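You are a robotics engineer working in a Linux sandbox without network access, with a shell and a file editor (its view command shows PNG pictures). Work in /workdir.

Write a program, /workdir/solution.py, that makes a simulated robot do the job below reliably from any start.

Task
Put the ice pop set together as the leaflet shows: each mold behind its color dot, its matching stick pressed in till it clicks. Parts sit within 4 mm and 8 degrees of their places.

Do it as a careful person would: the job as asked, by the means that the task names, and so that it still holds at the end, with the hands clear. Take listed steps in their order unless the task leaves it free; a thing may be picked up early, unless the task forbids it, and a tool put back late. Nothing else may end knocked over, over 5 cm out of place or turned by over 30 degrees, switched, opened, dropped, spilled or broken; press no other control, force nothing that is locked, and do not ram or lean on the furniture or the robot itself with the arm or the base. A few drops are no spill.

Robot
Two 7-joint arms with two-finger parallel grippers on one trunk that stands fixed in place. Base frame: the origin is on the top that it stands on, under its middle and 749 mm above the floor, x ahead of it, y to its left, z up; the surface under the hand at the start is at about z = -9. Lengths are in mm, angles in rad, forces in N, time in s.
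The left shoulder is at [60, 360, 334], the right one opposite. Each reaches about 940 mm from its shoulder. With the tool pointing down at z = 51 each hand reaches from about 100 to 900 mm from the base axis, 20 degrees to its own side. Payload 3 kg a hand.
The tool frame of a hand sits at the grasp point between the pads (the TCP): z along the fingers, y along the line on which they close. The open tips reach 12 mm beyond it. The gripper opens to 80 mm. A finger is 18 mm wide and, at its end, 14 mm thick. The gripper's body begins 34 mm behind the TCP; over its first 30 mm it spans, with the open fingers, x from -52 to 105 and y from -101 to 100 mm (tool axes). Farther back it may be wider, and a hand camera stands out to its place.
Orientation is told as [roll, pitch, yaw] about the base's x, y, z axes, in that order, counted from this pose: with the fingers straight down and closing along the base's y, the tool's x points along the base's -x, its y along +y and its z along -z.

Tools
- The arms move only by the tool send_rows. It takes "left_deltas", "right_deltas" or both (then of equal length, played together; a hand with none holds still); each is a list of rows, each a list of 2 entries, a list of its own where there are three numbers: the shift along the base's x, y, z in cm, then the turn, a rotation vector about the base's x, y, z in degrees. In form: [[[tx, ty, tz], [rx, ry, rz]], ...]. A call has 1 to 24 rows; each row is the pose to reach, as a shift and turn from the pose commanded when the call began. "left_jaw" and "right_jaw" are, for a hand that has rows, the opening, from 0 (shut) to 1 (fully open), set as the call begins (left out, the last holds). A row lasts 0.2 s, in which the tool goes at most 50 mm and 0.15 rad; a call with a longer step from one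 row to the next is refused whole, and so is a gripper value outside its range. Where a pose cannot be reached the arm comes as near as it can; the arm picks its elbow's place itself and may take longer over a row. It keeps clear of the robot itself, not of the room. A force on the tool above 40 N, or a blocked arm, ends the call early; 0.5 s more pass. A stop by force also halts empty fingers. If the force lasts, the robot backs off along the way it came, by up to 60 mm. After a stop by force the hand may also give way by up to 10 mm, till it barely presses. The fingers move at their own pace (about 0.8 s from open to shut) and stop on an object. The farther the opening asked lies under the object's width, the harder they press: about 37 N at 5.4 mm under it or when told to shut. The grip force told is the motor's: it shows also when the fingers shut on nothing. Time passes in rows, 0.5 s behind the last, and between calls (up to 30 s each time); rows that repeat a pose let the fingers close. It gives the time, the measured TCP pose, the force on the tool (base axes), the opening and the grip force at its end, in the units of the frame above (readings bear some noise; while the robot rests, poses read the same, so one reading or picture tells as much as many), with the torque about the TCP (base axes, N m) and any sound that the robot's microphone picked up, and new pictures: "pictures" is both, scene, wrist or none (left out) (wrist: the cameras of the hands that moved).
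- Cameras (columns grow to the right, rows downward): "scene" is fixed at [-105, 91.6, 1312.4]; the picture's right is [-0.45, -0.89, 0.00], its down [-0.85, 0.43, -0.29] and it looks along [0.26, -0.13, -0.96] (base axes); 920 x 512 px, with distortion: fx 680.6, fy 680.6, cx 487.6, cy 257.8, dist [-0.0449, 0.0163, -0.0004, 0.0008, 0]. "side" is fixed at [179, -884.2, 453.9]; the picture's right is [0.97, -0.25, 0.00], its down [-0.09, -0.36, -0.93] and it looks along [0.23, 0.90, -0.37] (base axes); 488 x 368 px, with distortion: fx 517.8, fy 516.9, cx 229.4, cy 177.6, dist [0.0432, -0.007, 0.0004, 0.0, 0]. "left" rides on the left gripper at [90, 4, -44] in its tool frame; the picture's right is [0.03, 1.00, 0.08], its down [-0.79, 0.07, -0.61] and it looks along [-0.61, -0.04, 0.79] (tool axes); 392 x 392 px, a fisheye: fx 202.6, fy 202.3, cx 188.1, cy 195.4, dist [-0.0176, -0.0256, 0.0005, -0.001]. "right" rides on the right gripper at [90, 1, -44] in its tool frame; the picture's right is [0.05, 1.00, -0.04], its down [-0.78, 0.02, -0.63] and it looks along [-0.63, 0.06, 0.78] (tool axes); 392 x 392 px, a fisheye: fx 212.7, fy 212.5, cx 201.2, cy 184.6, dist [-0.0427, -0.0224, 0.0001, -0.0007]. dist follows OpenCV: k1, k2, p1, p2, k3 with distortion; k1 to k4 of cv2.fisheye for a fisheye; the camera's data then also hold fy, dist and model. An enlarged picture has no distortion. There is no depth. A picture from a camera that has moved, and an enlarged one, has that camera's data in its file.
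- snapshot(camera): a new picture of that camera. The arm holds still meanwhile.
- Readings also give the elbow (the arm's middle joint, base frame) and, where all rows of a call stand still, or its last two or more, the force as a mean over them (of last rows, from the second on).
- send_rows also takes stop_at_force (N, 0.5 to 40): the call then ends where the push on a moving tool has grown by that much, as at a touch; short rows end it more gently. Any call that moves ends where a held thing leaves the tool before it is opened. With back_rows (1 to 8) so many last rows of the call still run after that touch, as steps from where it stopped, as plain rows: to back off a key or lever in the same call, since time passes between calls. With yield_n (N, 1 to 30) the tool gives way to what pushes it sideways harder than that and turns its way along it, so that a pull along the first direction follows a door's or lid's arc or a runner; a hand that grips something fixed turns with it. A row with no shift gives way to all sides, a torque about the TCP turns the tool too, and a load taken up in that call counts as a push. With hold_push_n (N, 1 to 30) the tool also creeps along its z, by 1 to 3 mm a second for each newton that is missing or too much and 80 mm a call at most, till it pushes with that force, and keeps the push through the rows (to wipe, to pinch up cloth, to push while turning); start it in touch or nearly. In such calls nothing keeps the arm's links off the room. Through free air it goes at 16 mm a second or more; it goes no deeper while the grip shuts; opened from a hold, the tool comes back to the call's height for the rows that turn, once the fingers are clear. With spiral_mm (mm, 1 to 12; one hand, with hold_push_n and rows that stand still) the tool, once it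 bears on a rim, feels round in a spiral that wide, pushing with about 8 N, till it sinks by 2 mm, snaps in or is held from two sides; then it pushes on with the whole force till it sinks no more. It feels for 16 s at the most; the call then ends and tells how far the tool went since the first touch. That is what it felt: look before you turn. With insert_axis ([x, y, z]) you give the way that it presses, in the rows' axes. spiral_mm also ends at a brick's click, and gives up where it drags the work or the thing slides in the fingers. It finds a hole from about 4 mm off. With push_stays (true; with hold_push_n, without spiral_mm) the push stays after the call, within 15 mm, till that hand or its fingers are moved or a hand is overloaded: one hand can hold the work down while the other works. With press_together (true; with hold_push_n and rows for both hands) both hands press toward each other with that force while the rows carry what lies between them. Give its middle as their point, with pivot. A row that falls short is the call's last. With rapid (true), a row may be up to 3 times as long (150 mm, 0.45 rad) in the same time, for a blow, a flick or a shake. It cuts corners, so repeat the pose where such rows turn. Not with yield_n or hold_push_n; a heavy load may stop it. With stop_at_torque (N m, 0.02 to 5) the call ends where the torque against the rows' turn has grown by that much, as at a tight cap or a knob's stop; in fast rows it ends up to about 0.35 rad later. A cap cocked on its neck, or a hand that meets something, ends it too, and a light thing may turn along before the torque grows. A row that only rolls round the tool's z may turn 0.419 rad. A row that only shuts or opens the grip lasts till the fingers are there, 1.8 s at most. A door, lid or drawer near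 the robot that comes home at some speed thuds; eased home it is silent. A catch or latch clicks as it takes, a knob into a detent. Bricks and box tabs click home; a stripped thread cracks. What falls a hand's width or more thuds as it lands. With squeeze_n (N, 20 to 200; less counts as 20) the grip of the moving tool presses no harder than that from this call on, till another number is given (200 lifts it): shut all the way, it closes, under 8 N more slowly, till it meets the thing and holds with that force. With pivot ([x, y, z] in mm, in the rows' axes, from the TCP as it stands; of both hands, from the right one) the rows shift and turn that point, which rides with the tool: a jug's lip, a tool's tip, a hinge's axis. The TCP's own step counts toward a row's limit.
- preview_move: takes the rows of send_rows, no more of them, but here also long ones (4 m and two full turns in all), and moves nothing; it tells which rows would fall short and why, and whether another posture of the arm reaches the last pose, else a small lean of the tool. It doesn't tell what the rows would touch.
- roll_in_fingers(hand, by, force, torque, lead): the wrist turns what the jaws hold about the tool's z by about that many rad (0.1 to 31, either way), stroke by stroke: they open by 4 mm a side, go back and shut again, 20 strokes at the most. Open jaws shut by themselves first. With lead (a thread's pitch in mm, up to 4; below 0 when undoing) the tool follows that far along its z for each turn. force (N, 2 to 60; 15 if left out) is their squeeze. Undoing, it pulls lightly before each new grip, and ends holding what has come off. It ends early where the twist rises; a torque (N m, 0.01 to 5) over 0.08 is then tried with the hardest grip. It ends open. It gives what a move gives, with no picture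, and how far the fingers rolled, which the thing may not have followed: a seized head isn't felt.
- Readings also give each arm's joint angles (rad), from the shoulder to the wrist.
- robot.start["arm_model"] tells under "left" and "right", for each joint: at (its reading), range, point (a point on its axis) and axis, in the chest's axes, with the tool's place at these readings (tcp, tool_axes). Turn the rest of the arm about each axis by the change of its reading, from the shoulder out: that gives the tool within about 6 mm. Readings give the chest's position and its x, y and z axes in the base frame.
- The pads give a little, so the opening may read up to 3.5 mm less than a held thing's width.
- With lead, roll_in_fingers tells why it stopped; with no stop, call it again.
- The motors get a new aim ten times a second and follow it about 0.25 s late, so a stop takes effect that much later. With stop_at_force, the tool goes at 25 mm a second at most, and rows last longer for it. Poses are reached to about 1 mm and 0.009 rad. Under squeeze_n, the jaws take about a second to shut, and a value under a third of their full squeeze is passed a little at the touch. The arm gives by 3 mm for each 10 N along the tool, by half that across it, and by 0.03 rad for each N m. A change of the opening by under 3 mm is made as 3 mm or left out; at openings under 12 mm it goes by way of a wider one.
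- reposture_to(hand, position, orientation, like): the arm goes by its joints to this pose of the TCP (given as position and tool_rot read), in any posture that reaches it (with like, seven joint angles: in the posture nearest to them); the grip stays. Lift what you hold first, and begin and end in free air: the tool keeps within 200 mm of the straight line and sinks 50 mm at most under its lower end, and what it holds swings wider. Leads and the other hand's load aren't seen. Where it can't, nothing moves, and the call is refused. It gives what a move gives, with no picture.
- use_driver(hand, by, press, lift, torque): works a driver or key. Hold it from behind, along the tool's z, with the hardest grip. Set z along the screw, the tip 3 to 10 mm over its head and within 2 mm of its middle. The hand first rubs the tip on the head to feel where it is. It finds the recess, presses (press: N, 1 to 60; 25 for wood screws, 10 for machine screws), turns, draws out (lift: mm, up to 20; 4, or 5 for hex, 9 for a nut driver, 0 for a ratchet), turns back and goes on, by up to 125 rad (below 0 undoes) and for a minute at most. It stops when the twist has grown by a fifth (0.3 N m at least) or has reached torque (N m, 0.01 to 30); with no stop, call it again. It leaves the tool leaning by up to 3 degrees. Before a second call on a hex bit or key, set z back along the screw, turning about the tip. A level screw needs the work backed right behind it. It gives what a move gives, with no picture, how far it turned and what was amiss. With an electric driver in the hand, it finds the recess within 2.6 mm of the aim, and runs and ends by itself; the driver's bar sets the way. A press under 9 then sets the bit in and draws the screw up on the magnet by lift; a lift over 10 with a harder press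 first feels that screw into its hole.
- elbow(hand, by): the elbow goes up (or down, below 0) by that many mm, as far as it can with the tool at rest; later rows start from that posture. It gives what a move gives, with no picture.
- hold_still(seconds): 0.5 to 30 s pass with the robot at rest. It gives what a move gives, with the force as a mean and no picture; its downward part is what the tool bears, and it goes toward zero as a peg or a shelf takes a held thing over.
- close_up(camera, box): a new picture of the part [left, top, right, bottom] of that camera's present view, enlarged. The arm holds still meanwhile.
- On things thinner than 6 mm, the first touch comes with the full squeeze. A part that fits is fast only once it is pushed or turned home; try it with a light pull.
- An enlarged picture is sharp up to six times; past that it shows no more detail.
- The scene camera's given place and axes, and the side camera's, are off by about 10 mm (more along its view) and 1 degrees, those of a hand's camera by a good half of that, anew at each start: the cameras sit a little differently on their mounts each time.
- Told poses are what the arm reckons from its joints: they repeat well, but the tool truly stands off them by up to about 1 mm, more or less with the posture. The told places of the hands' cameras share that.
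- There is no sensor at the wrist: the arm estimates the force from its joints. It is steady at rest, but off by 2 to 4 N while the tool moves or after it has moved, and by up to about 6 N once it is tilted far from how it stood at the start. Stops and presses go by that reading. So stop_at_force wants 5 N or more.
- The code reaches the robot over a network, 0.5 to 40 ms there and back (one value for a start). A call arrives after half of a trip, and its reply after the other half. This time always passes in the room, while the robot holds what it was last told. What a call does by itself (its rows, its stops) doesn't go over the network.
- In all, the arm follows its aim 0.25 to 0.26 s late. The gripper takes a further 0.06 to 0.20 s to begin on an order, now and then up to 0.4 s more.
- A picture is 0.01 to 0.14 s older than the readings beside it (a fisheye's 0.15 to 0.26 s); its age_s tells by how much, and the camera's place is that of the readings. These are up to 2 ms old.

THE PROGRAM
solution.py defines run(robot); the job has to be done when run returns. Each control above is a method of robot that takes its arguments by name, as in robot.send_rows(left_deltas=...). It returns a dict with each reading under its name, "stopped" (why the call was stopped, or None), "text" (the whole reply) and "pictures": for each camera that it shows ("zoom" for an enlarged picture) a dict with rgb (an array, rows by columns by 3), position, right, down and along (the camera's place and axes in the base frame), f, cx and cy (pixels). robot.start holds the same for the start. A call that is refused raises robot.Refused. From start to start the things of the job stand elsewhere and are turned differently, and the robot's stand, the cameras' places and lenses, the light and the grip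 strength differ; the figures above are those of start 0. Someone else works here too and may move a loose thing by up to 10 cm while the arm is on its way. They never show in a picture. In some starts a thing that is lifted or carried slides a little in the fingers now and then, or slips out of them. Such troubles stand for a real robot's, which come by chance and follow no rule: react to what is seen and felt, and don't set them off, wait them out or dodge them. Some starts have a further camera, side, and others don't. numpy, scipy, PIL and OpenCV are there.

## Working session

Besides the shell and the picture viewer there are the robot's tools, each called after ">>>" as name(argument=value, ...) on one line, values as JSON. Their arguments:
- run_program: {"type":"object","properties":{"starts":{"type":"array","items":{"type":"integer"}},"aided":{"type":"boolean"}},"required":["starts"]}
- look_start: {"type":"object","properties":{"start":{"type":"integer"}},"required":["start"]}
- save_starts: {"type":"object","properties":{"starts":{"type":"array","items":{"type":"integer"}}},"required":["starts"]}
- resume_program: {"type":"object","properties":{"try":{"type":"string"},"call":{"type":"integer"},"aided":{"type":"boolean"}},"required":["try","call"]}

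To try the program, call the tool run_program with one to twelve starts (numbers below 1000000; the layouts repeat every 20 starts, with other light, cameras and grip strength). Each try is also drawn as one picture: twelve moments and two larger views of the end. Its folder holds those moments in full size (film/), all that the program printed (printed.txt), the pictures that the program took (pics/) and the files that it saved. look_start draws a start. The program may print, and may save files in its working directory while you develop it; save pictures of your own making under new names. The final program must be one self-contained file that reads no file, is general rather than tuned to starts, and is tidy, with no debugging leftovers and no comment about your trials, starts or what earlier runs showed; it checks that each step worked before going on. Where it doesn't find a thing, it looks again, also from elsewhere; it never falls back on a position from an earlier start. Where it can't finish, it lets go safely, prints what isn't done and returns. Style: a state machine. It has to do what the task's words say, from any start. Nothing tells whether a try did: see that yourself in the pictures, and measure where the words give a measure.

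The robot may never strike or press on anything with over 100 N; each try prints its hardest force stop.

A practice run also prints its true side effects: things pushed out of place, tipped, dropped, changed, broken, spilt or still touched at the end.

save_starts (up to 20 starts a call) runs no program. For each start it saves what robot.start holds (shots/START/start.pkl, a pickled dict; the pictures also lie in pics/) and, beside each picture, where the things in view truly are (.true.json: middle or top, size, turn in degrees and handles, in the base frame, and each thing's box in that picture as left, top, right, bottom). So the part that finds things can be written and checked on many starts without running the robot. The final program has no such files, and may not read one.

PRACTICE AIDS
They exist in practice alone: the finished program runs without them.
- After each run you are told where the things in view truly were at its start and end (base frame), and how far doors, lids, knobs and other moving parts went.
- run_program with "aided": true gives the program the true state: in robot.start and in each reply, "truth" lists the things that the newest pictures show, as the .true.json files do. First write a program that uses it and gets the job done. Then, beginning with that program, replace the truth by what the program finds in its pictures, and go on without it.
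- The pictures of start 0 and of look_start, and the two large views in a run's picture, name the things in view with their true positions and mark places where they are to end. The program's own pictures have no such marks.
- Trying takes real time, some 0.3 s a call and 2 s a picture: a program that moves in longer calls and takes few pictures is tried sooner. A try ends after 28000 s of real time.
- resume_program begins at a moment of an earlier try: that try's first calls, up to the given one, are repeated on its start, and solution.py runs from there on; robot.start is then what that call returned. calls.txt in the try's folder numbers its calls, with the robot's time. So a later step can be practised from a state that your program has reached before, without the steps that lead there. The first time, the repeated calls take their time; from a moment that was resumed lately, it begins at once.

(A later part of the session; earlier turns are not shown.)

```bash
cd /workdir; cat dev/src/k_job.py
```

```text
# ---------------------------------------------------------------- the state machine

TOUCH, FIRM_PUSH = 8.0, 31.0
SQUEEZE = {"mold": 25, "stick": 200}
MOST_SETBACKS = 10
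EASY = 8.0  # a pick that costs less is taken without weighing others
# (yaw, roll, pitch, distance, squint) of a hand's views of a spot
VIEWPOINTS = ((50, 0, 0, 250, 40), (0, 0, 30, 250, 35), (0, 35, 0, 250, 30), (-75, 0, 0, 250, 40),
              (-90, 35, 0, 250, 18), (0, 0, 0, 300, 20), (100, 0, 0, 300, 20), (-40, 20, 15, 300, 30))


class State(Enum):
    CALIBRATE = auto()
    SURVEY = auto()
    CHOOSE = auto()
    SEARCH = auto()
    MAKE_ROOM = auto()
    APPROACH = auto()
    PICK = auto()
    ROUTE = auto()
    HAND_OVER = auto()
    LAY_DOWN = auto()
    CARRY = auto()
    SET_IN = auto()
    PRESS = auto()
    REALIGN = auto()
    CHECK = auto()
    INSPECT = auto()
    RECOVER = auto()
    FINISH = auto()
    DONE = auto()


class Job:
    """Each state is the method of its name, which returns the next state or raises a Setback."""

    def __init__(self, robot):
        self.rig = Rig(robot)
        self.mover = Mover(self.rig, lambda but: np.array([box(1500, 1500, (-100, 130))]))
        self.table = self.eyes = self.part = None
        self.attempt = self.meeting = None
        self.watchers = []
        self.setbacks = 0
        self.shaken = False  # something has fallen since the stand was last looked over

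    def run(self):
        state = State.CALIBRATE
        while state is not State.DONE:
            try:
                state = getattr(self, state.name.lower())()
            except (Setback, self.rig.robot.Refused) as trouble:
                print(f"{self.part or 'the set'}, {state.name.lower()}: {trouble}")
                state = self.after_setback(state)
        self.report()

    def after_setback(self, state):
        if state is State.FINISH:
            return State.DONE
        if state in (State.APPROACH, State.PICK) and self.attempt:
            self.part.failed.append(self.attempt)
        (self if self.part is None or state in (State.SURVEY, State.RECOVER) else self.part).setbacks += 1
        hopeless = self.setbacks >= MOST_SETBACKS or self.mover.hold and self.part.setbacks >= 2 * MOST_SETBACKS
        return State.FINISH if hopeless else State.RECOVER

    def report(self):
        undone = [str(part) for part in self.table.parts if not part.placed] if self.table else ["the whole set"]
        print(f"Not done: {', '.join(undone)}." if undone else "All molds are in the stand and all sticks have clicked.")

    # ------------------------------------------------------------ steps that several states use

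    def waiting(self):
        return [part for part in self.table.parts if not part.placed and part.setbacks < MOST_SETBACKS]

    def due(self):
        """The parts that are left of the leaflet's present step."""
        ready = [part for part in self.waiting() if part.kind == "mold" or self.table.twin(part).placed]
        ready = [part for part in ready if part.yields_to not in ready] or ready
        return [part for part in ready if all(part.step <= other.step for other in ready)]

    def views_of(self, hand, spot, margin):
        """Yields views of a spot from those viewpoints that the hand can get to."""
        self.rig.open(hand, FULL_GAP)
        for yaw, roll, pitch, distance, squint in VIEWPOINTS:
            axes = turn(X, -SIDE[hand] * roll) @ turn(Y, pitch) @ turn(Z, SIDE[hand] * yaw) @ DOWN
            if self.mover.go(hand, [viewpoint(self.rig, hand, spot, axes, distance, squint)]):
                self.rig.settle(hand)
                yield self.rig.look(hand, [spot], margin)

    def look_round(self, spot, margin, count):
        """So many views of a spot from different sides, or as many as the hands can get."""
        views = []
        for hand in sorted(HANDS, key=lambda hand: abs(norm(spot - self.rig.arms[hand].points[0]) - 600)):
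            if len(views) < count:
                self.mover.park(OTHER[hand])
                views += itertools.islice(self.views_of(hand, spot, margin), count - len(views))
        return views

    def park_both(self):
        for hand in sorted(HANDS, key=lambda hand: -SIDE[hand] * self.rig.tool(hand)[1, 3]):
            self.mover.park(hand)

    def find_leaflet(self, level):
        view = self.rig.look("scene", np.r_[grid((300, 750), (-450, 450), [0]), grid([750], (-300, 300), [265])])
        return put(find_panel(view, LEAFLET_SHEET, shift(480, 0, level), 240, 40)[1], LEAFLET_BOXES)

    def first_sightings(self):
        """Yields what one view after another shows of the stand, the scene camera's first."""
        centre = np.array([320.0, 0, STAND_HEIGHT])
        yield sight_stand(self.rig.look("scene", grid((90, 560), (-250, 250), [30])), centre, 300)
        for spot in centre + grid((-60, 60), (-100, 100), [0]):
            yield sight_stand(self.rig.look("scene", [spot], 200), spot, 220)
        for hand in HANDS:
            for view in self.views_of(hand, centre + 60 * SIDE[hand] * Y, 220):
                yield sight_stand(view, centre, 300)
            self.mover.park(hand)

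    def holds(self, hand, grasp):
        return max(grasp.width - 7, 1.0) < self.rig.gap(hand) < grasp.width + 4

    def check_hold(self):
        if not self.holds(self.mover.hold.hand, self.mover.hold.grasp):
            raise Setback("it left the fingers")

    def held_pose(self):
        return self.rig.tool(self.mover.hold.hand) @ self.mover.hold.held

    def measure_hold(self, cameras):
        self.check_hold()
        middle = carry(self.held_pose(), self.part.shape.middle)
        if not self.eyes.measure_hold(self.mover.hold, [self.rig.look(name, [middle], 62) for name in cameras]):
            raise Setback("it doesn't sit in the fingers as it should")

    def seated_tool(self):
        return nearest_way_round(self.table.seat(self.part), self.held_pose()) @ inv(self.mover.hold.held)

    def seats(self):
        return [self.table.seat(self.part) @ turn(Z, way) for way in (0, 180)]

    def post_watcher(self):
        hand = self.mover.hold.hand
        self.watchers = [hand, OTHER[hand]] if self.mover.watch(self.table.seat(self.part)) else [hand]
        self.rig.settle(self.watchers[-1])

    def watch(self, place, margin):
        """The views of a place that the working hand and the watching one have."""
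        views, hold = [self.rig.look(name, [place[:3, 3]], margin) for name in self.watchers], self.mover.hold
        for view in views if hold else []:
            view.blinds = joined([view.blinds, put(self.rig.tool(hold.hand), padded(hold.boxes, 1.5))])
        return views

    def see_mold(self, views):
        """Sees where exactly the held stick's mold is, and tells whether it stands upright in its slot."""
        mold = self.table.twin(self.part)
        place, support = self.eyes.refit(mold, self.table.seat(mold), views, SLOTTED, 4)
        if support > 0.6:
            self.table.note(mold, place)
        return support > 0.6

    def let_go(self):
        """Opens the hand that holds the part and draws it clear."""
        self.table.note(self.part, self.held_pose())
        hold, self.mover.hold = self.mover.hold, None
        self.rig.open(hold.hand, hold.grasp.width + 10)
        self.rig.slide(hold.hand, self.rig.aim(hold.hand) @ shift(z=-20), pace=10)
        self.rig.slide(hold.hand, shift(z=LIFT - 20) @ self.rig.aim(hold.hand), rest=2)

    def put_down_here(self):
        """Lowers the held part straight down till it touches something, and lets go of it."""
        hand = self.mover.hold.hand
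        drop = corners(put(self.rig.tool(hand), self.mover.riding(hand)))[:, 2].min() - self.table.level
        self.rig.slide(hand, shift(z=-drop) @ self.rig.tool(hand), pace=4, stop_at_force=6)
        self.let_go()

    def reach_for(self):
        self.attempt = None
        pick = self.mover.plan_pick(self.part, self.part.pose, self.table.seat(self.part))
        if pick.hand is None:
            raise Setback("no hand can get at it")
        self.attempt = pick
        self.mover.park(OTHER[pick.hand])
        self.rig.open(pick.hand, pick.grasp.opening)
        self.mover.travel(pick.hand, self.part.pose @ pick.grasp.tool @ shift(z=-pick.lift), pick.posture)
        return pick.hand, pick.grasp

    def look_again(self, view, reach):
        """Corrects the part's pose by a new view; raises a Setback if it isn't within reach of where it was."""
        place, support = self.eyes.refit(self.part, self.part.pose, [view], reach=min(reach, 8))
        if support < 0.5 or not within(place, self.part.pose, reach, 1.3 * reach):
            self.table.lose(self.part)
            raise Setback("it isn't where it was")
        self.table.note(self.part, place)

    def neighbour_to_remove(self, part):
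        """The loose part near this one whose removal gives a hand the most room at it."""
        table = self.table
        near = [other for other in table.parts if other is not part and other.pose is not None
                and norm(other.middle - part.middle) < 160 and other.setbacks < MOST_SETBACKS
                and not table.in_stand(other if other.kind == "stick" else table.twin(other))]
        near.sort(key=lambda other: (not self.mover.fitting_grasps(part, part.pose, [other]), norm(other.middle - part.middle)))
        for other in near:
            if np.isfinite(self.mover.plan_pick(other, other.pose, table.seat(other)).cost):
                return other
        part.setbacks += MOST_SETBACKS // 2
        raise Setback("no hand can get at it")

    def accept(self, part, place):
        """Notes where a part is seen, and whether it is done with that."""
        seat = self.table.seat(part)
        part.placed = (part.kind == "mold" or part.clicked) and within(nearest_way_round(place, seat), seat, 5, 7)
        self.table.note(part, seat if part.placed else place)

    def verify(self, part, views):
        """Raises a Setback unless the part is seen in its seat."""
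        place = self.eyes.at_seat(part, views)
        if place is None:
            self.table.lose(part)
            raise Setback(f"the {part} isn't in its place")
        self.accept(part, place)
        if not part.placed:
            raise Setback(f"the {part} doesn't sit right")

    # ------------------------------------------------------------ the states

    def calibrate(self):
        """Finds the stand, and from its dots how the cameras truly sit."""
        rig, mover = self.rig, self.mover
        rig.forget_calibration()
        for hand in HANDS:
            rig.slide(hand, shift(z=max(350 - rig.tool(hand)[2, 3], 0)) @ rig.tool(hand))
        self.park_both()
        leaflet = padded(self.find_leaflet(0), 25)
        mover.obstacles = lambda but: joined([leaflet, [box(1500, 1500, (-100, 115))]])
        first = next(filter(None, self.first_sightings()), None)
        if first is None:
            raise Setback("the stand is not to be seen")
        stand, scale = lay_over(DOTS, first.places)
        shots = [("scene", None, first)] if first.view.name == "scene" else []
        for hand in HANDS:
            mover.park(OTHER[hand])
            sightings = (sight_stand(view, stand[:3, 3], 150, first.hues) for view in self.views_of(hand, stand[:3, 3], 110))
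            own = [(hand, rig.twists(hand), seen) for seen in itertools.islice(filter(None, sightings), 4)]
            if len(own) < 3:
                raise Setback(f"the {hand} hand's camera saw too little of the stand")
            shots += own
        stand, scale, rig.mounts, rig.offsets, miss = calibrate(shots, stand, scale)
        if miss > 0.25:
            raise Setback("the views of the stand disagree")
        hues = {}
        for name in rig.whites:
            own = [seen for camera, _, seen in shots if camera == name] or [first]
            rig.whites[name] = np.median([seen.white for seen in own], axis=0)
            shifts = [(seen.hues - first.hues + 180) % 360 - 180 for seen in own if len(seen.slots) == len(SLOTS)]
            hues[name] = first.hues + np.median(shifts or [0.0], axis=0)
        self.table = Table(stand, scale, name_colors(first.hues))
        self.eyes = Eyes(rig, self.table, hues)
        mover.obstacles = self.table.obstacles
        self.table.leaflet = leaflet
        return State.SURVEY

    def survey(self):
        """Looks over the whole table with the arms out of the way.  What has moved is to be looked at closely."""
        table, eyes = self.table, self.eyes
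        self.park_both()
        table.leaflet = self.find_leaflet(table.level)
        if not eyes.find_stand(self.rig.look("scene", [table.stand[:3, 3]], 230)):
            hand = OTHER[self.mover.hold.hand] if self.mover.hold else HANDS[0]
            if not any(map(eyes.find_stand, self.views_of(hand, table.stand[:3, 3], 220))):
                raise Setback("the stand is not to be seen")
            self.mover.park(hand)
        centres = [np.array([340.0, y, 0]) for y in (260, -260)]
        views = [self.rig.look("scene", centre + grid((-270, 270), (-310, 310), [30])) for centre in centres]

        def unmoved(part):
            place, support = eyes.refit(part, part.pose, views)
            return support > 0.4 and within(place, part.pose, 8, 15)

        def spot(part):
            return max((eyes.spot(part, view, centre, 400) for view, centre in zip(views, centres)), key=lambda found: found[1])

        held = self.mover.hold and self.mover.hold.part
        missed = [part for part in table.parts
                  if part is not held and (part.pose is None or not (table.in_stand(part) or unmoved(part)))]
        # The surest go first, so that a patch of color is not taken for both a mold and its stick.
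        for part in sorted(missed, key=lambda part: -spot(part)[1]):
            place, _ = spot(part)
            if place is not None:
                (table.note if part.pose is None and not part.hints else table.lose)(part, place)
        eyes.find_tray(views[0])
        return State.ROUTE if held else State.CHOOSE

    def choose(self):
        """Takes up the easiest of the parts that are due or, if all are hemmed in, makes room."""
        table = self.table
        self.part = next((part for part in self.waiting() if part.pose is None), None)
        if self.part:
            return State.SEARCH
        if self.shaken or not self.due():
            return State.INSPECT
        strays = [stray for part in self.due() for stray in table.in_the_way(part) if stray in self.waiting()]
        wanted = strays + [part for part in self.due() if not (strays and table.in_the_way(part))]
        cost = functools.cache(lambda part: self.mover.plan_pick(part, part.pose, table.seat(part)).cost + part.setbacks)
        easy = (part for part in wanted if cost(part) < (np.inf if part in strays else EASY))
        self.part = next(easy, None) or min(strays or wanted, key=cost)
        return State.APPROACH if np.isfinite(cost(self.part)) else State.MAKE_ROOM

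    def make_room(self):
        """Draws a part that no hand can grasp into the open with the fingertips, or else takes a neighbour away."""
        rig, mover, table, part = self.rig, self.mover, self.table, self.part
        drag = mover.plan_drag(part, table.level)
        if drag is None:
            part.setbacks += 1
            self.part = self.neighbour_to_remove(part)
            self.part.placed, self.part.yields_to = False, part
            return State.APPROACH
        hand, start, end, posture = drag
        mover.park(OTHER[hand])
        rig.shut(hand, SQUEEZE["mold"])
        mover.travel(hand, shift(z=LIFT) @ start, posture)
        rig.slide(hand, shift(z=20) @ start, pace=20)
        rig.slide(hand, shift(z=-6) @ start, pace=2, stop_at_force=6)
        rig.slide(hand, shift(z=-1.5) @ rig.tool(hand))
        rig.slide(hand, end @ inv(start) @ rig.aim(hand), pace=8)
        rig.slide(hand, shift(z=LIFT) @ rig.aim(hand), pace=20)
        table.lose(part, end @ inv(start) @ part.pose)
        part.setbacks += 1
        return State.CHOOSE

    def search(self):
        """Looks for the lost parts with the hands' cameras, from several sides at each spot, the likeliest spots first."""
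        table = self.table
        kin = [other.middle for other in self.waiting() if other.kind == self.part.kind and other.pose is not None]
        spots = self.part.hints[:3] or [np.median(kin or [table.stand[:3, 3]], axis=0)]
        spots += sorted(grid((200, 400, 600), (-400, -200, 0, 200, 400), [0]), key=lambda spot: norm(spot - spots[0]))
        for spot in spots:
            for _ in range(2):
                spot = np.r_[spot[:2], table.level + 50]
                place, support = self.eyes.locate(self.part, self.look_round(spot, 170, 5), spot)
                if support < 0.4:
                    break
                middle = carry(place, self.part.shape.middle)
                if support > 0.6 and norm((middle - spot)[:2]) < 70:
                    self.accept(self.part, place)
                    return State.CHOOSE
                spot = middle
        self.part.setbacks += MOST_SETBACKS // 2
        raise Setback("it is nowhere to be seen")

    def approach(self):
        """Brings a hand over the part and takes a close look at it and its neighbours."""
        part, table = self.part, self.table
        hand, _ = self.reach_for()
        self.attempt = None
        self.rig.settle(hand)
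        view = self.rig.look(hand, [part.middle], 110)
        for other in table.parts:
            if other is not part and other.pose is not None and not other.placed and norm(other.middle - part.middle) < 130:
                place, support = self.eyes.refit(other, other.pose, [view])
                if support > 0.65:
                    table.note(other, place)
        self.look_again(view, 12)
        return State.PICK

    def pick(self):
        part, rig = self.part, self.rig
        hand, grasp = self.reach_for()
        if not rig.slide(hand, part.pose @ grasp.tool @ shift(z=-50), rest=2):
            raise Setback("the hand didn't get down to it")
        self.look_again(rig.look(hand, [part.middle], 65), 5)
        place, tool = part.pose, part.pose @ grasp.tool
        self.table.lose(part)
        rig.slide(hand, tool @ shift(z=-38))
        rig.slide(hand, tool, pace=8, stop_at_force=TOUCH)
        if not within(tool, rig.tool(hand), 3.5, 4):
            raise Setback("the fingers didn't get round it")
        rig.shut(hand, SQUEEZE[part.kind])
        if not self.holds(hand, grasp):
            rig.open(hand, grasp.opening)
            raise Setback("the fingers didn't get hold of it")
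        self.mover.hold, part.failed = Hold(hand, part, grasp, inv(grasp.tool)), []
        if self.table.in_its_mold(part, place):
            return State.REALIGN
        rig.slide(hand, shift(z=25) @ tool, pace=10)
        rig.slide(hand, shift(z=self.attempt.lift) @ tool, pace=20)
        return State.ROUTE

    def route(self):
        """Decides how the held part gets on: to its seat, into the other hand, or down on the table."""
        mover, hold, part = self.mover, self.mover.hold, self.part
        self.check_hold()
        wanted = part in self.due()
        if wanted and hold.grasp.top and mover.plan_set_down(self.seats(), HOVER):
            return State.CARRY
        giving, gap = inv(hold.held), self.rig.gap(hold.hand)
        takers = [grasp for grasp in takeovers(part, giving, gap, top=True)
                  if wanted and mover.setting_in(OTHER[hold.hand], part, grasp, self.table.seat(part)) < DETOUR]
        if not takers and (lying_rest(part, giving) @ giving)[2, 2] > STEEP:
            takers = takeovers(part, giving, gap, top=False)
        self.meeting = takers and mover.plan_handover(takers)
        return State.HAND_OVER if self.meeting else State.LAY_DOWN

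    def hand_over(self):
        rig, mover, hold = self.rig, self.mover, self.mover.hold
        place, grasp, giver_posture, taker_posture = self.meeting
        giver, taker = hold.hand, OTHER[hold.hand]
        mover.park(taker)
        mover.travel(giver, place @ inv(hold.held), giver_posture)
        self.check_hold()
        rig.open(taker, grasp.opening)
        mover.travel(taker, place @ grasp.tool @ shift(z=-70), taker_posture)
        rig.settle(taker)
        self.measure_hold(HANDS)
        tool = self.held_pose() @ grasp.tool
        if not within(tool, place @ grasp.tool, 25, 20):
            raise Setback("it has shifted in the fingers")
        rig.slide(taker, tool @ shift(z=-40))
        if not rig.slide(taker, tool, pace=8, stop_at_force=TOUCH):
            raise Setback("the other hand didn't get to it")
        rig.shut(taker, SQUEEZE[self.part.kind])
        if not self.holds(taker, grasp):
            rig.open(taker, grasp.opening)
            raise Setback("the other hand didn't get hold of it")
        mover.hold = Hold(taker, self.part, grasp, inv(grasp.tool))
        rig.open(giver, hold.grasp.width + 16)
        rig.slide(giver, rig.aim(giver) @ shift(z=-80), pace=20, rest=2)
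        self.measure_hold(HANDS)
        return State.ROUTE

    def lay_down(self):
        mover, hold, part = self.mover, self.mover.hold, self.part
        options = mover.plan_set_down(mover.free_places(self.table.level), LIFT)
        if not options:
            raise Setback("there is no place to lay it down")
        good = (option for option in options if mover.plan_pick(part, option[0], self.table.seat(part)).cost < DETOUR)
        place, posture = next(good, options[0])
        tool = place @ inv(hold.held)
        mover.park(OTHER[hold.hand])
        mover.travel(hold.hand, shift(z=LIFT) @ tool, posture)
        self.rig.slide(hold.hand, shift(z=45) @ tool, pace=20)
        self.rig.slide(hold.hand, shift(z=-2) @ tool, pace=4, stop_at_force=6)
        self.check_hold()
        self.let_go()
        part.setbacks += 1
        return State.CHOOSE

    def carry(self):
        """Takes the part over its seat and sees where the stand is now."""
        hold, stand = self.mover.hold, self.table.stand
        seat, posture = self.mover.plan_set_down(self.seats(), HOVER)[0]
        self.mover.park(OTHER[hold.hand])
        self.mover.travel(hold.hand, shift(z=HOVER) @ seat @ inv(hold.held), posture)
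        self.check_hold()
        self.post_watcher()
        if not self.eyes.refit_stand(self.watch(stand, 125)):
            raise Setback("the stand isn't where it was")
        return State.SET_IN if within(stand, self.table.stand, 5, 4) else State.ROUTE

    def set_in(self):
        """Lowers a mold into its slot, or a stick's blade into its mold."""
        rig, hand = self.rig, self.mover.hold.hand
        self.measure_hold(self.watchers)
        if self.part.kind == "stick":
            views = self.watch(self.table.seat(self.part), 60)
            if not self.see_mold(views):
                self.verify(self.table.twin(self.part), views)
        entry, depth = (55, -1) if self.part.kind == "mold" else (70, 42)
        rig.slide(hand, shift(z=HOVER - 20) @ self.seated_tool(), pace=10)
        goal = shift(z=depth) @ self.seated_tool()
        if rig.slide(hand, shift(z=entry) @ self.seated_tool(), pace=10, stop_at_force=TOUCH):
            rig.slide(hand, goal, pace=5, stop_at_force=TOUCH)
        self.check_hold()
        if not within(goal, rig.tool(hand), 6, 5):
            self.measure_hold(self.watchers)
            if not within(shift(z=depth) @ self.seated_tool(), rig.tool(hand), 4, 5):
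                raise Setback("it met something on its way in")
        if self.part.kind == "stick":
            return State.PRESS
        self.let_go()
        return State.CHECK

    def press(self):
        """Presses the stick, a little farther each time, till it has clicked and bears on the rim."""
        rig, hand, part = self.rig, self.mover.hold.hand, self.part
        home, clicks = self.seated_tool(), rig.clicks
        rig.slide(hand, shift(z=4) @ home, pace=4, stop_at_force=TOUCH)
        for height in np.arange((rig.tool(hand) - home)[2, 3] - 2, -30, -2):
            enough = FIRM_PUSH / 2 if rig.clicks > clicks else FIRM_PUSH
            if not rig.slide(hand, shift(z=height) @ home, rest=1) or rig.force(hand)[2] > enough:
                break
        part.clicked |= rig.clicks > clicks
        rig.slide(hand, shift(z=0.5) @ rig.tool(hand), pace=5)
        if part.clicked:
            self.let_go()
            return State.CHECK
        part.setbacks += 1
        if part.setbacks >= MOST_SETBACKS:
            raise Setback("it doesn't click")
        return State.REALIGN

    def realign(self):
        """Eases a stick just off its mold's rim, so little that a mold which comes along stays in its slot."""
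        rig, hand = self.rig, self.mover.hold.hand
        self.check_hold()
        rig.slide(hand, shift(z=12) @ rig.tool(hand), pace=5)
        self.post_watcher()
        self.measure_hold(self.watchers)
        self.see_mold(self.watch(self.table.seat(self.part), 60))
        rig.slide(hand, shift(z=14) @ self.seated_tool(), pace=3, stop_at_force=TOUCH)
        return State.PRESS

    def check(self):
        """Looks whether the part sits as it should."""
        self.verify(self.part, self.watch(self.table.seat(self.part), 65))
        return State.CHOOSE

    def inspect(self):
        """Looks over all that has been put together."""
        self.shaken = False
        views = self.look_round(self.table.stand[:3, 3] + SEAT_HEIGHT * Z, 125, 4)
        if not (views and self.eyes.refit_stand(views)):
            raise Setback("the stand isn't where it was")
        for part in self.table.parts:
            if part.placed and (part.kind == "stick" or not self.table.twin(part).placed):
                self.part = part
                self.verify(part, views)
        self.part = None
        return State.CHOOSE if self.due() else State.FINISH

    def recover(self):
        """Draws both hands clear, and has the table looked at anew."""
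        rig, hold = self.rig, self.mover.hold
        for hand in HANDS:
            rig.settle(hand)
        if hold and not self.holds(hold.hand, hold.grasp):
            self.table.lose(hold.part, self.held_pose())
            self.mover.hold, self.shaken = None, True
        elif hold and self.table.in_its_mold(hold.part, self.held_pose()):
            self.put_down_here()
        hold = self.mover.hold
        for hand in sorted(HANDS, key=self.mover.carries):
            if apart(*map(rig.tool, HANDS))[0] < 90:
                rig.slide(hand, rig.tool(hand) @ shift(z=-70), pace=15)
            rise = (self.table.level if self.table else 0) + (210 if hold else 160) - rig.tool(hand)[2, 3]
            if rise > 0:
                rig.slide(hand, shift(z=rise) @ rig.tool(hand), pace=15)
        return State.SURVEY if self.table else State.CALIBRATE

    def finish(self):
        if self.mover.hold:
            with contextlib.suppress(Setback, self.rig.robot.Refused):
                self.lay_down()
        if self.mover.hold:
            self.put_down_here()
        self.park_both()
        return State.DONE


def run(robot):
    Job(robot).run()
```

```bash
cd /workdir; cat dev/src/i_plan.py dev/src/j_eyes.py
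```

```text
# ---------------------------------------------------------------- planning and making moves

MARGIN, LIFT, HOVER = 15.0, 110.0, 125.0
LIFT_COSTS = {LIFT: 0.0, 63.0: 3.0}
ARM_GAP = 21.0  # what the robot keeps between its two arms
STEEP = -0.6  # at the table, the upward part of a tool's z is below this
HANDOVER, DETOUR = 3.0, 10.0  # the costs of changing hands, and of laying a part down to grasp it anew
PARKING_SPOTS = ((470, 600, 350), (470, 520, 350), (380, 520, 350), (330, 440, 350))
CARRYING_SPOTS = ((370, 380, 220), (370, 330, 260), (330, 400, 300))


@dataclass
class Hold:
    """A part in a hand; `held` is its pose in the tool's frame."""
    hand: str
    part: Part
    grasp: Grasp
    held: np.ndarray

    @property
    def boxes(self):
        return put(self.held, self.part.shape.boxes)


@dataclass(eq=False)
class Pick:
    """A way to pick a part up.  The posture is the one a lift's length before the grasp."""
    cost: float
    hand: str = None
    grasp: Grasp = None
    lift: float = LIFT
    posture: np.ndarray = None


def backed(tool, distances):
    return np.array([tool @ shift(z=-distance) for distance in distances])


def raised(tool, heights):
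    return np.array([shift(z=height) @ tool for height in heights])


def pick_stroke(tool, lift):
    return joined([backed(tool, (lift, 50, 25, 0)), raised(tool, (25, 50, lift))])


def tightness(room):
    return np.where(room > 0.5, 6 / (1 + abs(room)), np.inf)


def outlying(poses):
    """Below 1 for poses over the middle of the table, where a part that slips out won't fall to the floor."""
    return norm((poses[..., :2, 3] - (330, 0)) / (280, 470), axis=-1)


def viewpoint(rig, hand, spot, axes, distance, squint):
    """The tool pose with these axes from which the camera sees the spot, `squint` degrees off the fingers' line."""
    return shift(*(spot - carry(axes, rig.brackets[hand][:3, 3] + carry(turn(Y, -squint), distance * Z)))) @ axes


def takeovers(part, tool, gap, top):
    """The plain top grasps, or side grasps, that leave room for another hand which holds the part like this."""
    giver = put(tool, hand_boxes(gap))[None]
    return [grasp for grasp in part.grasps if grasp.plain and grasp.top == top
            and clearance(giver, put(grasp.tool, hand_boxes(grasp.opening)))[0] > 3]


def lying_rest(part, tool):
    """Of the ways that the part can lie on the table, the one in which this tool points down the most."""
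    rests = [rest @ turn(Z, way) for rest in part.shape.rests if abs(rest[2, 2]) < 0.5 for way in (0, 180)]
    rest = min(rests, key=lambda rest: (rest @ tool)[2, 2])
    return shift(*-carry(rest, part.shape.middle) * (1, 1, 0)) @ rest


class Mover:
    """Finds postures and ways that keep clear of the things and of the robot, and moves the arms along them."""

    def __init__(self, rig, obstacles):
        self.rig, self.obstacles = rig, obstacles
        self.hold = None
        self.parked = {hand: joined([]) for hand in HANDS}
        self.random = np.random.default_rng(0)

    def carries(self, hand):
        return self.hold is not None and self.hold.hand == hand

    def riding(self, hand):
        load = [self.hold.boxes] if self.carries(hand) else []
        return joined([hand_boxes(self.rig.gap(hand)), *load])

    def bulk(self, hand):
        return self.rig.arms[hand].bulk(self.rig.posture(hand)[None], self.riding(hand))[0]

    def around(self, hand, other_arm=None, but=()):
        """What this arm has to keep clear of.  Unless its boxes are given, the other arm is taken to be parked."""
        other = OTHER[hand]
        other_arm = joined([self.rig.arms[other].column, self.parked[other] if other_arm is None else other_arm])
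        return joined([self.obstacles(but), self.rig.fixtures, padded(other_arm, ARM_GAP)])

    def room(self, hand, postures, riding, obstacles):
        arm = self.rig.arms[hand]
        bulk = arm.bulk(postures, riding)
        return np.minimum(clearance(bulk, obstacles), clearance(bulk[:, 6:], arm.column))

    def hand_room(self, hand, tools, riding, obstacles):
        return clearance(put(tools[..., None, :, :], riding), joined([obstacles, self.rig.arms[hand].column]))

    def follow(self, hand, strokes, obstacles):
        """For each row of tool poses, the best postures that lead through it, and their cost (infinite if none)."""
        arm, strokes = self.rig.arms[hand], np.array(strokes)
        seeds = np.array([arm.seeds(stroke[0]) for stroke in strokes])
        goals = np.repeat(strokes, seeds.shape[1], axis=0)
        postures, chain, costs = seeds.reshape(-1, 7), [], 0.0
        for step in range(strokes.shape[1]):
            postures, reached = arm.solve(goals[:, step], postures, 0 if step else 30)
            room = self.room(hand, postures, joined([]), obstacles)
            costs = np.maximum(costs, np.where(reached, arm.strain(postures) + tightness(room), np.inf))
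            chain.append(postures)
        costs = costs + 0.03 * abs(chain[0] - self.rig.posture(hand)).sum(1)
        best = np.arange(len(strokes)) * seeds.shape[1] + costs.reshape(len(strokes), -1).argmin(1)
        return np.stack(chain, 1)[best], costs[best]

    def route(self, hand, goal):
        """Postures that lead to the goal's in free air, the shortest way through a random road map, or None."""
        arm, riding = self.rig.arms[hand], self.riding(hand)
        obstacles = self.around(hand, self.bulk(OTHER[hand]))
        nodes = np.array([self.rig.posture(hand), goal])
        needed = np.minimum(self.room(hand, nodes, riding, obstacles) - 1, MARGIN)

        farthest = max(1, *outlying(arm.tools(nodes))) if self.carries(hand) else np.inf

        def free(i, j, leeway):
            postures = np.linspace(nodes[i], nodes[j], int(abs(nodes[i] - nodes[j]).max() / 0.04) + 3)
            from_ends = abs(postures[:, None] - nodes[:2]).max(2)
            margins = np.minimum((needed + 40 * np.maximum(from_ends - 0.1, 0)).min(1), MARGIN)
            return (outlying(arm.tools(postures)).max() < farthest + leeway
                    and np.all(self.room(hand, postures, riding, obstacles) >= margins))

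        for scatter, leeway in ((0.0, 0.05), (0.15, 0.05), (0.3, 0.05), (0.3, 0.25), (0.6, np.inf)):
            extra = nodes[0] + np.clip(self.random.uniform(-0.2, 1.2, (60, 1)), 0, 1) * (goal - nodes[0])
            extra = np.clip(extra + self.random.normal(0, scatter, extra.shape), arm.low + 0.15, arm.high - 0.15)
            nodes = np.concatenate([nodes, extra[self.room(hand, extra, riding, obstacles) > 25][:20 * bool(scatter)]])
            queue, visited = [(0.0, 0.0, [0])], set()
            while queue:
                _, length, way = heapq.heappop(queue)
                if way[-1] in visited or (len(way) > 1 and not free(*way[-2:], leeway)):
                    continue
                if way[-1] == 1:
                    return nodes[way]
                visited.add(way[-1])
                for node, leg in enumerate(norm(nodes - nodes[way[-1]], axis=1) + 0.3):
                    heapq.heappush(queue, (length + leg + norm(nodes[node] - goal), length + leg, way + [node]))
        return None

    def try_travel(self, hand, goal, posture):
        """Takes the tool to a pose if there is a free way, and tells whether there was."""
        rig, arm = self.rig, self.rig.arms[hand]
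        if within(goal, rig.tool(hand), 1.5, 1) and abs(posture - rig.posture(hand)).max() < 1:
            return True
        way = self.route(hand, posture)
        if way is None:
            return False
        stops = [stop for start, end in zip(way, way[1:])
                 for stop in np.linspace(start, end, int(abs(end - start)[:6].max() / 1.1) + 2)[1:]]
        for tool, stop in zip([*arm.tools(np.array(stops))[:-1], goal], stops):
            self.advance(hand, tool, stop)
        return True

    def advance(self, hand, tool, posture, halvings=3):
        """Goes one leg of a way by the joints.  What the robot refuses is gone by halves, the shortest bits straight."""
        rig = self.rig
        try:
            rig.swing(hand, tool, posture)
        except rig.robot.Refused:
            if halvings:
                halfway = (rig.posture(hand) + posture) / 2
                self.advance(hand, rig.arms[hand].tools(halfway[None])[0], halfway, halvings - 1)
                self.advance(hand, tool, posture, halvings - 1)
            else:
                rig.slide(hand, tool, stop_at_force=12)
        if not within(tool, rig.tool(hand), 15, 8):
            raise Setback(f"the {hand} arm was stopped on its way")

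    def travel(self, hand, goal, posture):
        if not self.try_travel(hand, goal, posture):
            raise Setback(f"the {hand} arm has no free way")

    def go(self, hand, goals, other_arm=None):
        """Goes to the first of these tool poses that is free and within easy reach.  Tells whether there was one."""
        goals = np.array(goals)
        obstacles = self.around(hand, self.bulk(OTHER[hand]) if other_arm is None else other_arm)
        goals = goals[self.hand_room(hand, goals, self.riding(hand), obstacles) > MARGIN]
        for batch in (goals[first:first + 12] for first in range(0, len(goals), 12)):
            postures, costs = self.follow(hand, batch[:, None], obstacles)
            if any(self.try_travel(hand, batch[k], postures[k, 0]) for k in np.nonzero(costs < 2.5)[0][:2]):
                return True
        return False

    def retire(self, hand):
        spots = CARRYING_SPOTS if self.carries(hand) else PARKING_SPOTS
        if not self.go(hand, [flat_pose(x, SIDE[hand] * y, z, SIDE[hand] * 30) @ DOWN for x, y, z in spots]):
            return False
        if not self.carries(hand):
            self.parked[hand] = self.bulk(hand)
        return True

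    def park(self, hand):
        """Takes an arm to its own side; the other arm too, if that one is in its way."""
        if not (self.retire(hand) or self.retire(OTHER[hand]) and self.retire(hand)):
            raise Setback(f"the {hand} arm can't get out of the way")

    def watch(self, seat):
        """Brings the free hand to where its camera sees the held part and its seat from the side, if it can."""
        hand, tool = OTHER[self.hold.hand], self.rig.tool(self.hold.hand)
        points = corners(joined([put(tool, self.hold.boxes[:1]), put(seat, self.hold.part.shape.boxes[:1])]))
        screens = joined([self.obstacles(()), self.rig.fixtures, put(tool, joined([PALM, HAND_CAMERA]))])
        options = []
        for bearing, distance, slope, squint in grid(range(0, 360, 15), (310, 380, 460), (22, 34), (58, 40)):
            axes = turn(Z, bearing) @ turn(Y, slope + squint - 90) @ DOWN
            goal = viewpoint(self.rig, hand, points.mean(0), axes, distance, squint)
            eye = carry(goal, self.rig.brackets[hand][:3, 3])
            askew = 1 - abs(unit((eye - tool[:3, 3]) * (1, 1, 0)) @ tool[:3, 1])
            crossing_over = ramp(-SIDE[hand] * goal[1, 3], -250, 100)
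            options.append((2 * askew + crossing_over + distance / 150 + 4 * hidden(eye, points, screens).mean(), goal))
        self.rig.open(hand, FULL_GAP)
        working = joined(put(shift(z=-drop), padded(self.bulk(self.hold.hand), 10)) for drop in (0, HOVER / 2, HOVER))
        working = put(shift(z=seat[2, 3] + HOVER - (tool @ self.hold.held)[2, 3]), working)
        return self.go(hand, [goal for _, goal in sorted(options, key=lambda option: option[0])], working)

    def lowering(self, hand, tools, gap, height, but=()):
        """For lowering the tool from a height into each of these poses: the posture up there, and the cost."""
        strokes = np.array([raised(tool, (height, height / 2, 0)) for tool in tools])
        obstacles = self.around(hand, but=but)
        postures, costs = self.follow(hand, strokes, obstacles)
        return postures[:, 0], costs + tightness(self.hand_room(hand, strokes, hand_boxes(gap), obstacles).min(1))

    def setting_in(self, hand, part, grasp, seat):
        tools = [seat @ turn(Z, way) @ grasp.tool for way in (0, 180)]
        return self.lowering(hand, tools, grasp.width + 8, HOVER, [part])[1].min()

    def fitting_grasps(self, part, place, but=()):
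        grasps = [grasp for grasp in part.grasps if (place @ grasp.tool)[2, 2] < STEEP]
        hands = np.array([put(place @ grasp.tool, hand_boxes(grasp.opening)) for grasp in grasps])
        fitting = (clearance(hands, self.obstacles([part, *but])) > 0.5) & (clearance(hands[:, 6:], put(place, part.shape.boxes)) > 4)
        return list(itertools.compress(grasps, fitting))

    def list_picks(self, part, place):
        """The picks that the hands have room for, the cheapest first."""
        around = {hand: self.around(hand, but=[part]) for hand in HANDS}
        picks = []
        for grasp, hand in itertools.product(self.fitting_grasps(part, place), HANDS):
            tool = place @ grasp.tool
            strokes = np.array([pick_stroke(tool, lift) for lift in LIFT_COSTS])
            rooms = self.hand_room(hand, strokes, hand_boxes(grasp.opening), around[hand]).min(1)
            failures = sum(hand == tried.hand and within(grasp.tool, tried.grasp.tool, 15, 10) for tried in part.failed)
            cost = (grasp.cost + HANDOVER * (not grasp.top) + 6 * (1 + tool[2, 2]) + 2 * failures ** 2
                    + 2 * ramp(-SIDE[hand] * tool[1, 3], -100, 150))
            picks += [Pick(cost + LIFT_COSTS[lift] + tightness(room), hand, grasp, lift) for lift, room in zip(LIFT_COSTS, rooms)]
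        return sorted(picks, key=lambda pick: pick.cost)

    def plan_pick(self, part, place, seat):
        """The best pick that an arm can reach, counting the way on to the seat.  Its cost is infinite if there is none."""
        @functools.cache
        def onward(hand, grasp, at_once=False):
            takers = [] if grasp.top else takeovers(part, grasp.tool, grasp.opening, top=True)
            direct = (self.setting_in(hand, part, grasp, seat) if grasp.top
                      else onward(OTHER[hand], takers[0], True) if takers else np.inf)
            layings = 1 if (lying_rest(part, grasp.tool) @ grasp.tool)[2, 2] < STEEP else 2
            return direct if at_once else min(direct, DETOUR * layings + HANDOVER * grasp.top)

        picks, best = self.list_picks(part, place), Pick(np.inf)
        while picks and picks[0].cost < best.cost - 0.5:
            hand = picks[0].hand
            batch = [pick for pick in picks if pick.hand == hand][:12]
            picks = [pick for pick in picks if pick not in batch]
            strokes = [pick_stroke(place @ pick.grasp.tool, pick.lift) for pick in batch]
            for pick, postures, cost in zip(batch, *self.follow(hand, strokes, self.around(hand, but=[part]))):
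                if pick.cost + cost < best.cost:
                    pick.cost, pick.posture = pick.cost + cost + onward(hand, pick.grasp), postures[0]
                    best = min(best, pick, key=lambda one: one.cost)
        return best

    def standing(self, level, but=()):
        """The boxes of all that rises over the table."""
        boxes = joined([self.obstacles(but), self.rig.fixtures, *(arm.column for arm in self.rig.arms.values())])
        return boxes[[corners([one])[:, 2].max() > level + 6 for one in boxes]]

    def plan_drag(self, part, level):
        """How shut fingers can draw a part over the table into the open: hand, first and last tool pose, posture; or None."""
        boxes, standing = put(part.pose, part.shape.boxes), self.standing(level, [part])
        if corners(boxes)[:, 2].min() > level + 20:
            return None
        moves = np.array([turn(Z, bearing) @ shift(length) @ turn(Z, -bearing)
                          for bearing, length in grid(range(0, 360, 10), (30, 60, 100, 150))])
        ways = np.eye(4) + np.linspace(0, 1, 9)[:, None, None] * (moves - np.eye(4))[:, None]
        room = clearance(put(ways[:, :, None], boxes), standing)
        ways = ways[(room.min(1) > min(room[0, 0] - 0.5, 3)) & (outlying(moves @ part.pose) < max(outlying(part.pose), 1))]
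        openness = [np.log1p(len(self.fitting_grasps(part, way[-1] @ part.pose))) - norm(way[-1, :3, 3]) / 150 for way in ways]
        plumb = carry(part.pose, part.shape.core) + np.arange(60, -1, -1)[:, None] * Z
        top = shift(*plumb[hidden(plumb[0], plumb, padded(boxes, -1)).argmax()])
        leans = grid(range(0, 360, 15), (0, 20, -20, 40, -40), (0, 20, -20))
        starts = np.array([top @ turn(Z, yaw) @ DOWN @ turn(Y, pitch) @ turn(X, roll) for yaw, pitch, roll in leans])
        starts = np.array([start @ shift(*-np.clip(100 * -start[2, :3], (-9, -14, 11), (9, 14, 11))) for start in starts])
        for way, hand in itertools.product(ways[np.argsort(openness)[::-1]][:40], sorted(HANDS, key=lambda h: -SIDE[h] * top[1, 3])):
            strokes = joined([[shift(z=LIFT)], way[::2], [shift(z=LIFT) @ way[-1]]]) @ starts[:, None]
            around = self.around(hand, but=[part])
            costs = tightness(self.hand_room(hand, strokes, hand_boxes(0), around).min(1) - 1) + abs(leans[:, 1:]).sum(1) / 20
            best = np.argsort(costs)[:12]
            if np.isfinite(costs.min()):
                postures, efforts = self.follow(hand, strokes[best], around)
                k = np.argmin(costs[best] + efforts)
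                if np.isfinite(costs[best[k]] + efforts[k]):
                    return hand, *strokes[best[k], [1, -2]], postures[k, 0]
        return None

    def plan_handover(self, grasps):
        """Where the hands can meet: the part's pose, one of the grasps, and the postures of giver and waiting taker."""
        giver, taker = self.hold.hand, OTHER[self.hold.hand]
        giving = inv(self.hold.held)
        variants = grid((340, 410, 280), (0, 80, -80), (235, 300), (0, -30, -60, 25), (0, 25, -25), (0, 20, -20))
        oddness = abs(variants - variants[0]) @ (1 / 70, 1 / 80, 1 / 65, 1 / 30, 1 / 25, 1 / 20)
        around = {hand: self.around(hand, joined([])) for hand in HANDS}
        for batch in np.array_split(variants[np.argsort(oddness)][:180], 15):
            options = []
            for grasp, (x, y, z, tip, yaw, roll) in itertools.product(grasps, batch):
                across = SIDE[giver] * (grasp.tool - giving)[:3, 2]
                up = 0.01 * grasp.tool[:3, 0] - (grasp.tool + giving)[:3, 2]
                level = inv(facing(up, np.cross(across, up), (grasp.tool + giving)[:3, 3] / 2))
                options.append((flat_pose(x, y, z, yaw) @ turn(X, roll) @ turn(Y, tip) @ level, grasp))
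            strokes = {giver: np.array([backed(place @ giving, (0, 80)) for place, _ in options]),
                       taker: np.array([backed(place @ grasp.tool, (0, 70)) for place, grasp in options])}
            postures, bulks, costs = {}, {}, 0.0
            for hand in HANDS:
                postures[hand], efforts = self.follow(hand, strokes[hand], around[hand])
                room = self.hand_room(hand, strokes[hand], self.riding(hand), around[hand]).min(1)
                bulks[hand] = self.rig.arms[hand].bulk(postures[hand][:, 0], FLANGE)
                costs = costs + efforts + tightness(room - MARGIN)
            for k in np.argsort(costs):
                if costs[k] < 4 and clearance(bulks[giver][k][None], bulks[taker][k])[0] > ARM_GAP + 5:
                    return *options[k], postures[giver][k, 0], postures[taker][k, 1]
        return None

    def plan_set_down(self, places, height):
        """Those poses that the held part can be lowered into from a height, best first, with the postures up there."""
        tools = np.array(places) @ inv(self.hold.held)
        postures, costs = self.lowering(self.hold.hand, tools, self.hold.grasp.width + 8, height)
        return [(places[k], postures[k]) for k in np.argsort(costs) if np.isfinite(costs[k])]

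    def free_places(self, level):
        """Poses on open parts of the table in which the held part can lie with room for a hand."""
        shape, giving = self.hold.part.shape, inv(self.hold.held)
        rest = lying_rest(self.hold.part, giving)
        draws = self.random.uniform((180, -440, level, 0), (580, 440, level, 360), (1500, 4))
        places = np.array([flat_pose(*draw) for draw in draws]) @ rest
        places = places[outlying(places) < 1.05]
        hand = put(giving, hand_boxes(self.hold.grasp.width + 14))
        room = clearance(put(places[:, None], joined([hand, shape.boxes])), self.standing(level), enough=MARGIN)
        return places[np.argsort(-room, kind="stable")[:30]]


# ---------------------------------------------------------------- looking for things

# How far a fit may shift (mm) and turn (rad) a thing: on its support, in its slot, in the air, between the pads.
RESTING = (15, 15, 0.3, 0.005, 0.005, 0.4)
SLOTTED = (1, 1, 0.01, 1e-4, 1e-4, 0.03)
LOOSE = (15, 15, 15, 0.4, 0.4, 0.4)
PINCHED = (6, 0.7, 6, 0.06, 0.25, 0.03)


class Eyes:
    """Turns views into poses of the things on the table and in the hands."""

    def __init__(self, rig, table, hues):
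        self.rig, self.table, self.hues = rig, table, hues

    def sight(self, view, part):
        twin, usual = self.table.twin(part), HUES[part.color]
        hue = usual + 0.4 * ((self.hues[view.name][part.slot] - usual + 180) % 360 - 180)
        leeway = 7 if part.color in ("red", "orange", "yellow") else 15
        return Sight(view, view.tint(hue, leeway), self.table.screens([part, twin]),
                     joined([]) if twin.pose is None else put(twin.pose, padded(twin.shape.boxes, -0.5)))

    def refit(self, part, guess, views, spread=RESTING, reach=8.0):
        sights = [self.sight(view, part) for view in views]
        return fit(part.shape, guess, sights, shift(*carry(guess, part.shape.middle)), spread, reach)

    def patches(self, sight, centre, reach):
        decoys = joined([self.table.leaflet, MAST, sight.alike])
        return find_patches(sight, np.r_[centre[:2], self.table.level + 15], reach, decoys)

    def spot(self, part, view, centre, reach):
        """From one view, the pose of a part that rests in a plain way near a spot, or None, and its score."""
        sight, shape = self.sight(view, part), part.shape
        guesses = []
        for patch, rest in itertools.product(self.patches(sight, centre, reach)[:16], shape.rests):
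            places = [flat_pose(0, 0, self.table.level, yaw) @ rest for yaw in range(0, 360, 15)]
            odds = 1.0 if rest is shape.rests[0] else 0.88
            guesses += [(odds * overlap, guess) for overlap, guess in guess_poses(shape, [patch], places)]
        best = None, 0.62
        for overlap, guess in sorted(guesses, key=lambda guess: -guess[0])[:8]:
            place, support = fit(shape, guess, [sight], shift(*carry(guess, shape.middle)), RESTING, 6)
            best = max(best, (place, (2 * overlap + support) / 3), key=lambda found: found[1])
        return best

    def locate(self, part, views, centre):
        """From several views, the pose of a part that lies anyhow near a spot, or None, and how well it fits."""
        sights, shape = [self.sight(view, part) for view in views], part.shape
        patches = [self.patches(sight, centre, 260)[:4] for sight in sights]
        pairs = [pair for two in itertools.combinations(patches, 2) for pair in itertools.product(*two) if crossing(pair)[1] < 12]
        places = [turn(Z, yaw) @ rest for rest in shape.rests for yaw in range(0, 360, 15)]
        guesses = [guess for pair in pairs for guess in guess_poses(shape, pair, places)]
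        best = None, 0.0
        for _, guess in sorted(guesses, key=lambda guess: -guess[0])[:24]:
            best = max(best, fit(shape, guess, sights, shift(*carry(guess, shape.middle)), LOOSE, 10), key=lambda found: found[1])
        return best

    def at_seat(self, part, views):
        """The pose of a part that is seen in or on its seat, or None."""
        place, support = self.refit(part, self.table.seat(part), views, LOOSE if len(views) > 1 else RESTING, 6)
        return place if support > 0.5 else None

    def measure_hold(self, hold, views):
        """Sees how the part sits in the fingers, and tells whether it is there.  One view can't tell its lean."""
        tool = self.rig.tool(hold.hand)
        sights = [self.sight(view, hold.part) for view in views]
        leans, spread = ((0, 15, -15, 30, -30), PINCHED) if len(views) > 1 else ((0,), (*PINCHED[:3], 0.02, 0.003, 0.02))
        best = None, 0.0
        for sunk, lean in itertools.product((0, 10), leans):
            guess = tool @ shift(*(-sunk * tool[2, :3] * (1, 0, 1))) @ turn(Y, lean) @ hold.held
            found = fit(hold.part.shape, guess, sights, tool, spread, 6)
            if found[1] > best[1] + 0.03:
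                best = found
            if best[1] > 0.8:
                break
        if best[1] > 0.5:
            hold.held = inv(tool) @ best[0]
        return best[1] > 0.5

    def find_tray(self, view):
        """Finds the tray near where it was or, the first time, round the molds."""
        table = self.table
        molds = [part.middle for part in table.parts if part.kind == "mold" and part.pose is not None]
        if molds:
            guess = shift(*np.median(molds, 0)[:2], table.level) if table.tray_frame is None else table.tray_frame
            score, frame, scale = find_panel(view, TRAY_RIM, guess, 130, 45, 0.2)
            if score > 0.5:
                table.note_tray(frame, scale)

    def refit_stand(self, views):
        """Corrects the stand's pose by its outline.  Tells whether the outline was where it is now thought to be."""
        table = self.table
        sights = [Sight(view, view.paleness(), joined([table.part_boxes(), table.board()]), joined([])) for view in views]
        place, support = fit(table.stand_shape, table.stand, sights, table.stand, (8, 8, 0.1, 1e-3, 1e-3, 0.1))
        if support > 0.6:
            table.note_stand(place)
        return support > 0.6

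    def find_stand(self, view):
        """Finds the stand after it may have been moved: by its dots, its outline, or as a pale panel near where it was."""
        table = self.table
        seen = sight_stand(view, table.stand[:3, 3], 250, self.hues[view.name])
        if seen:
            table.note_stand(lay_over(DOTS[seen.slots], seen.places)[0])
            return True
        if self.refit_stand([view]):
            return True
        score, place, _ = find_panel(view, STAND_RIM * table.scale, table.stand, 130, 80)
        if score > 0.5:
            table.note_stand(place)
        return score > 0.5
```

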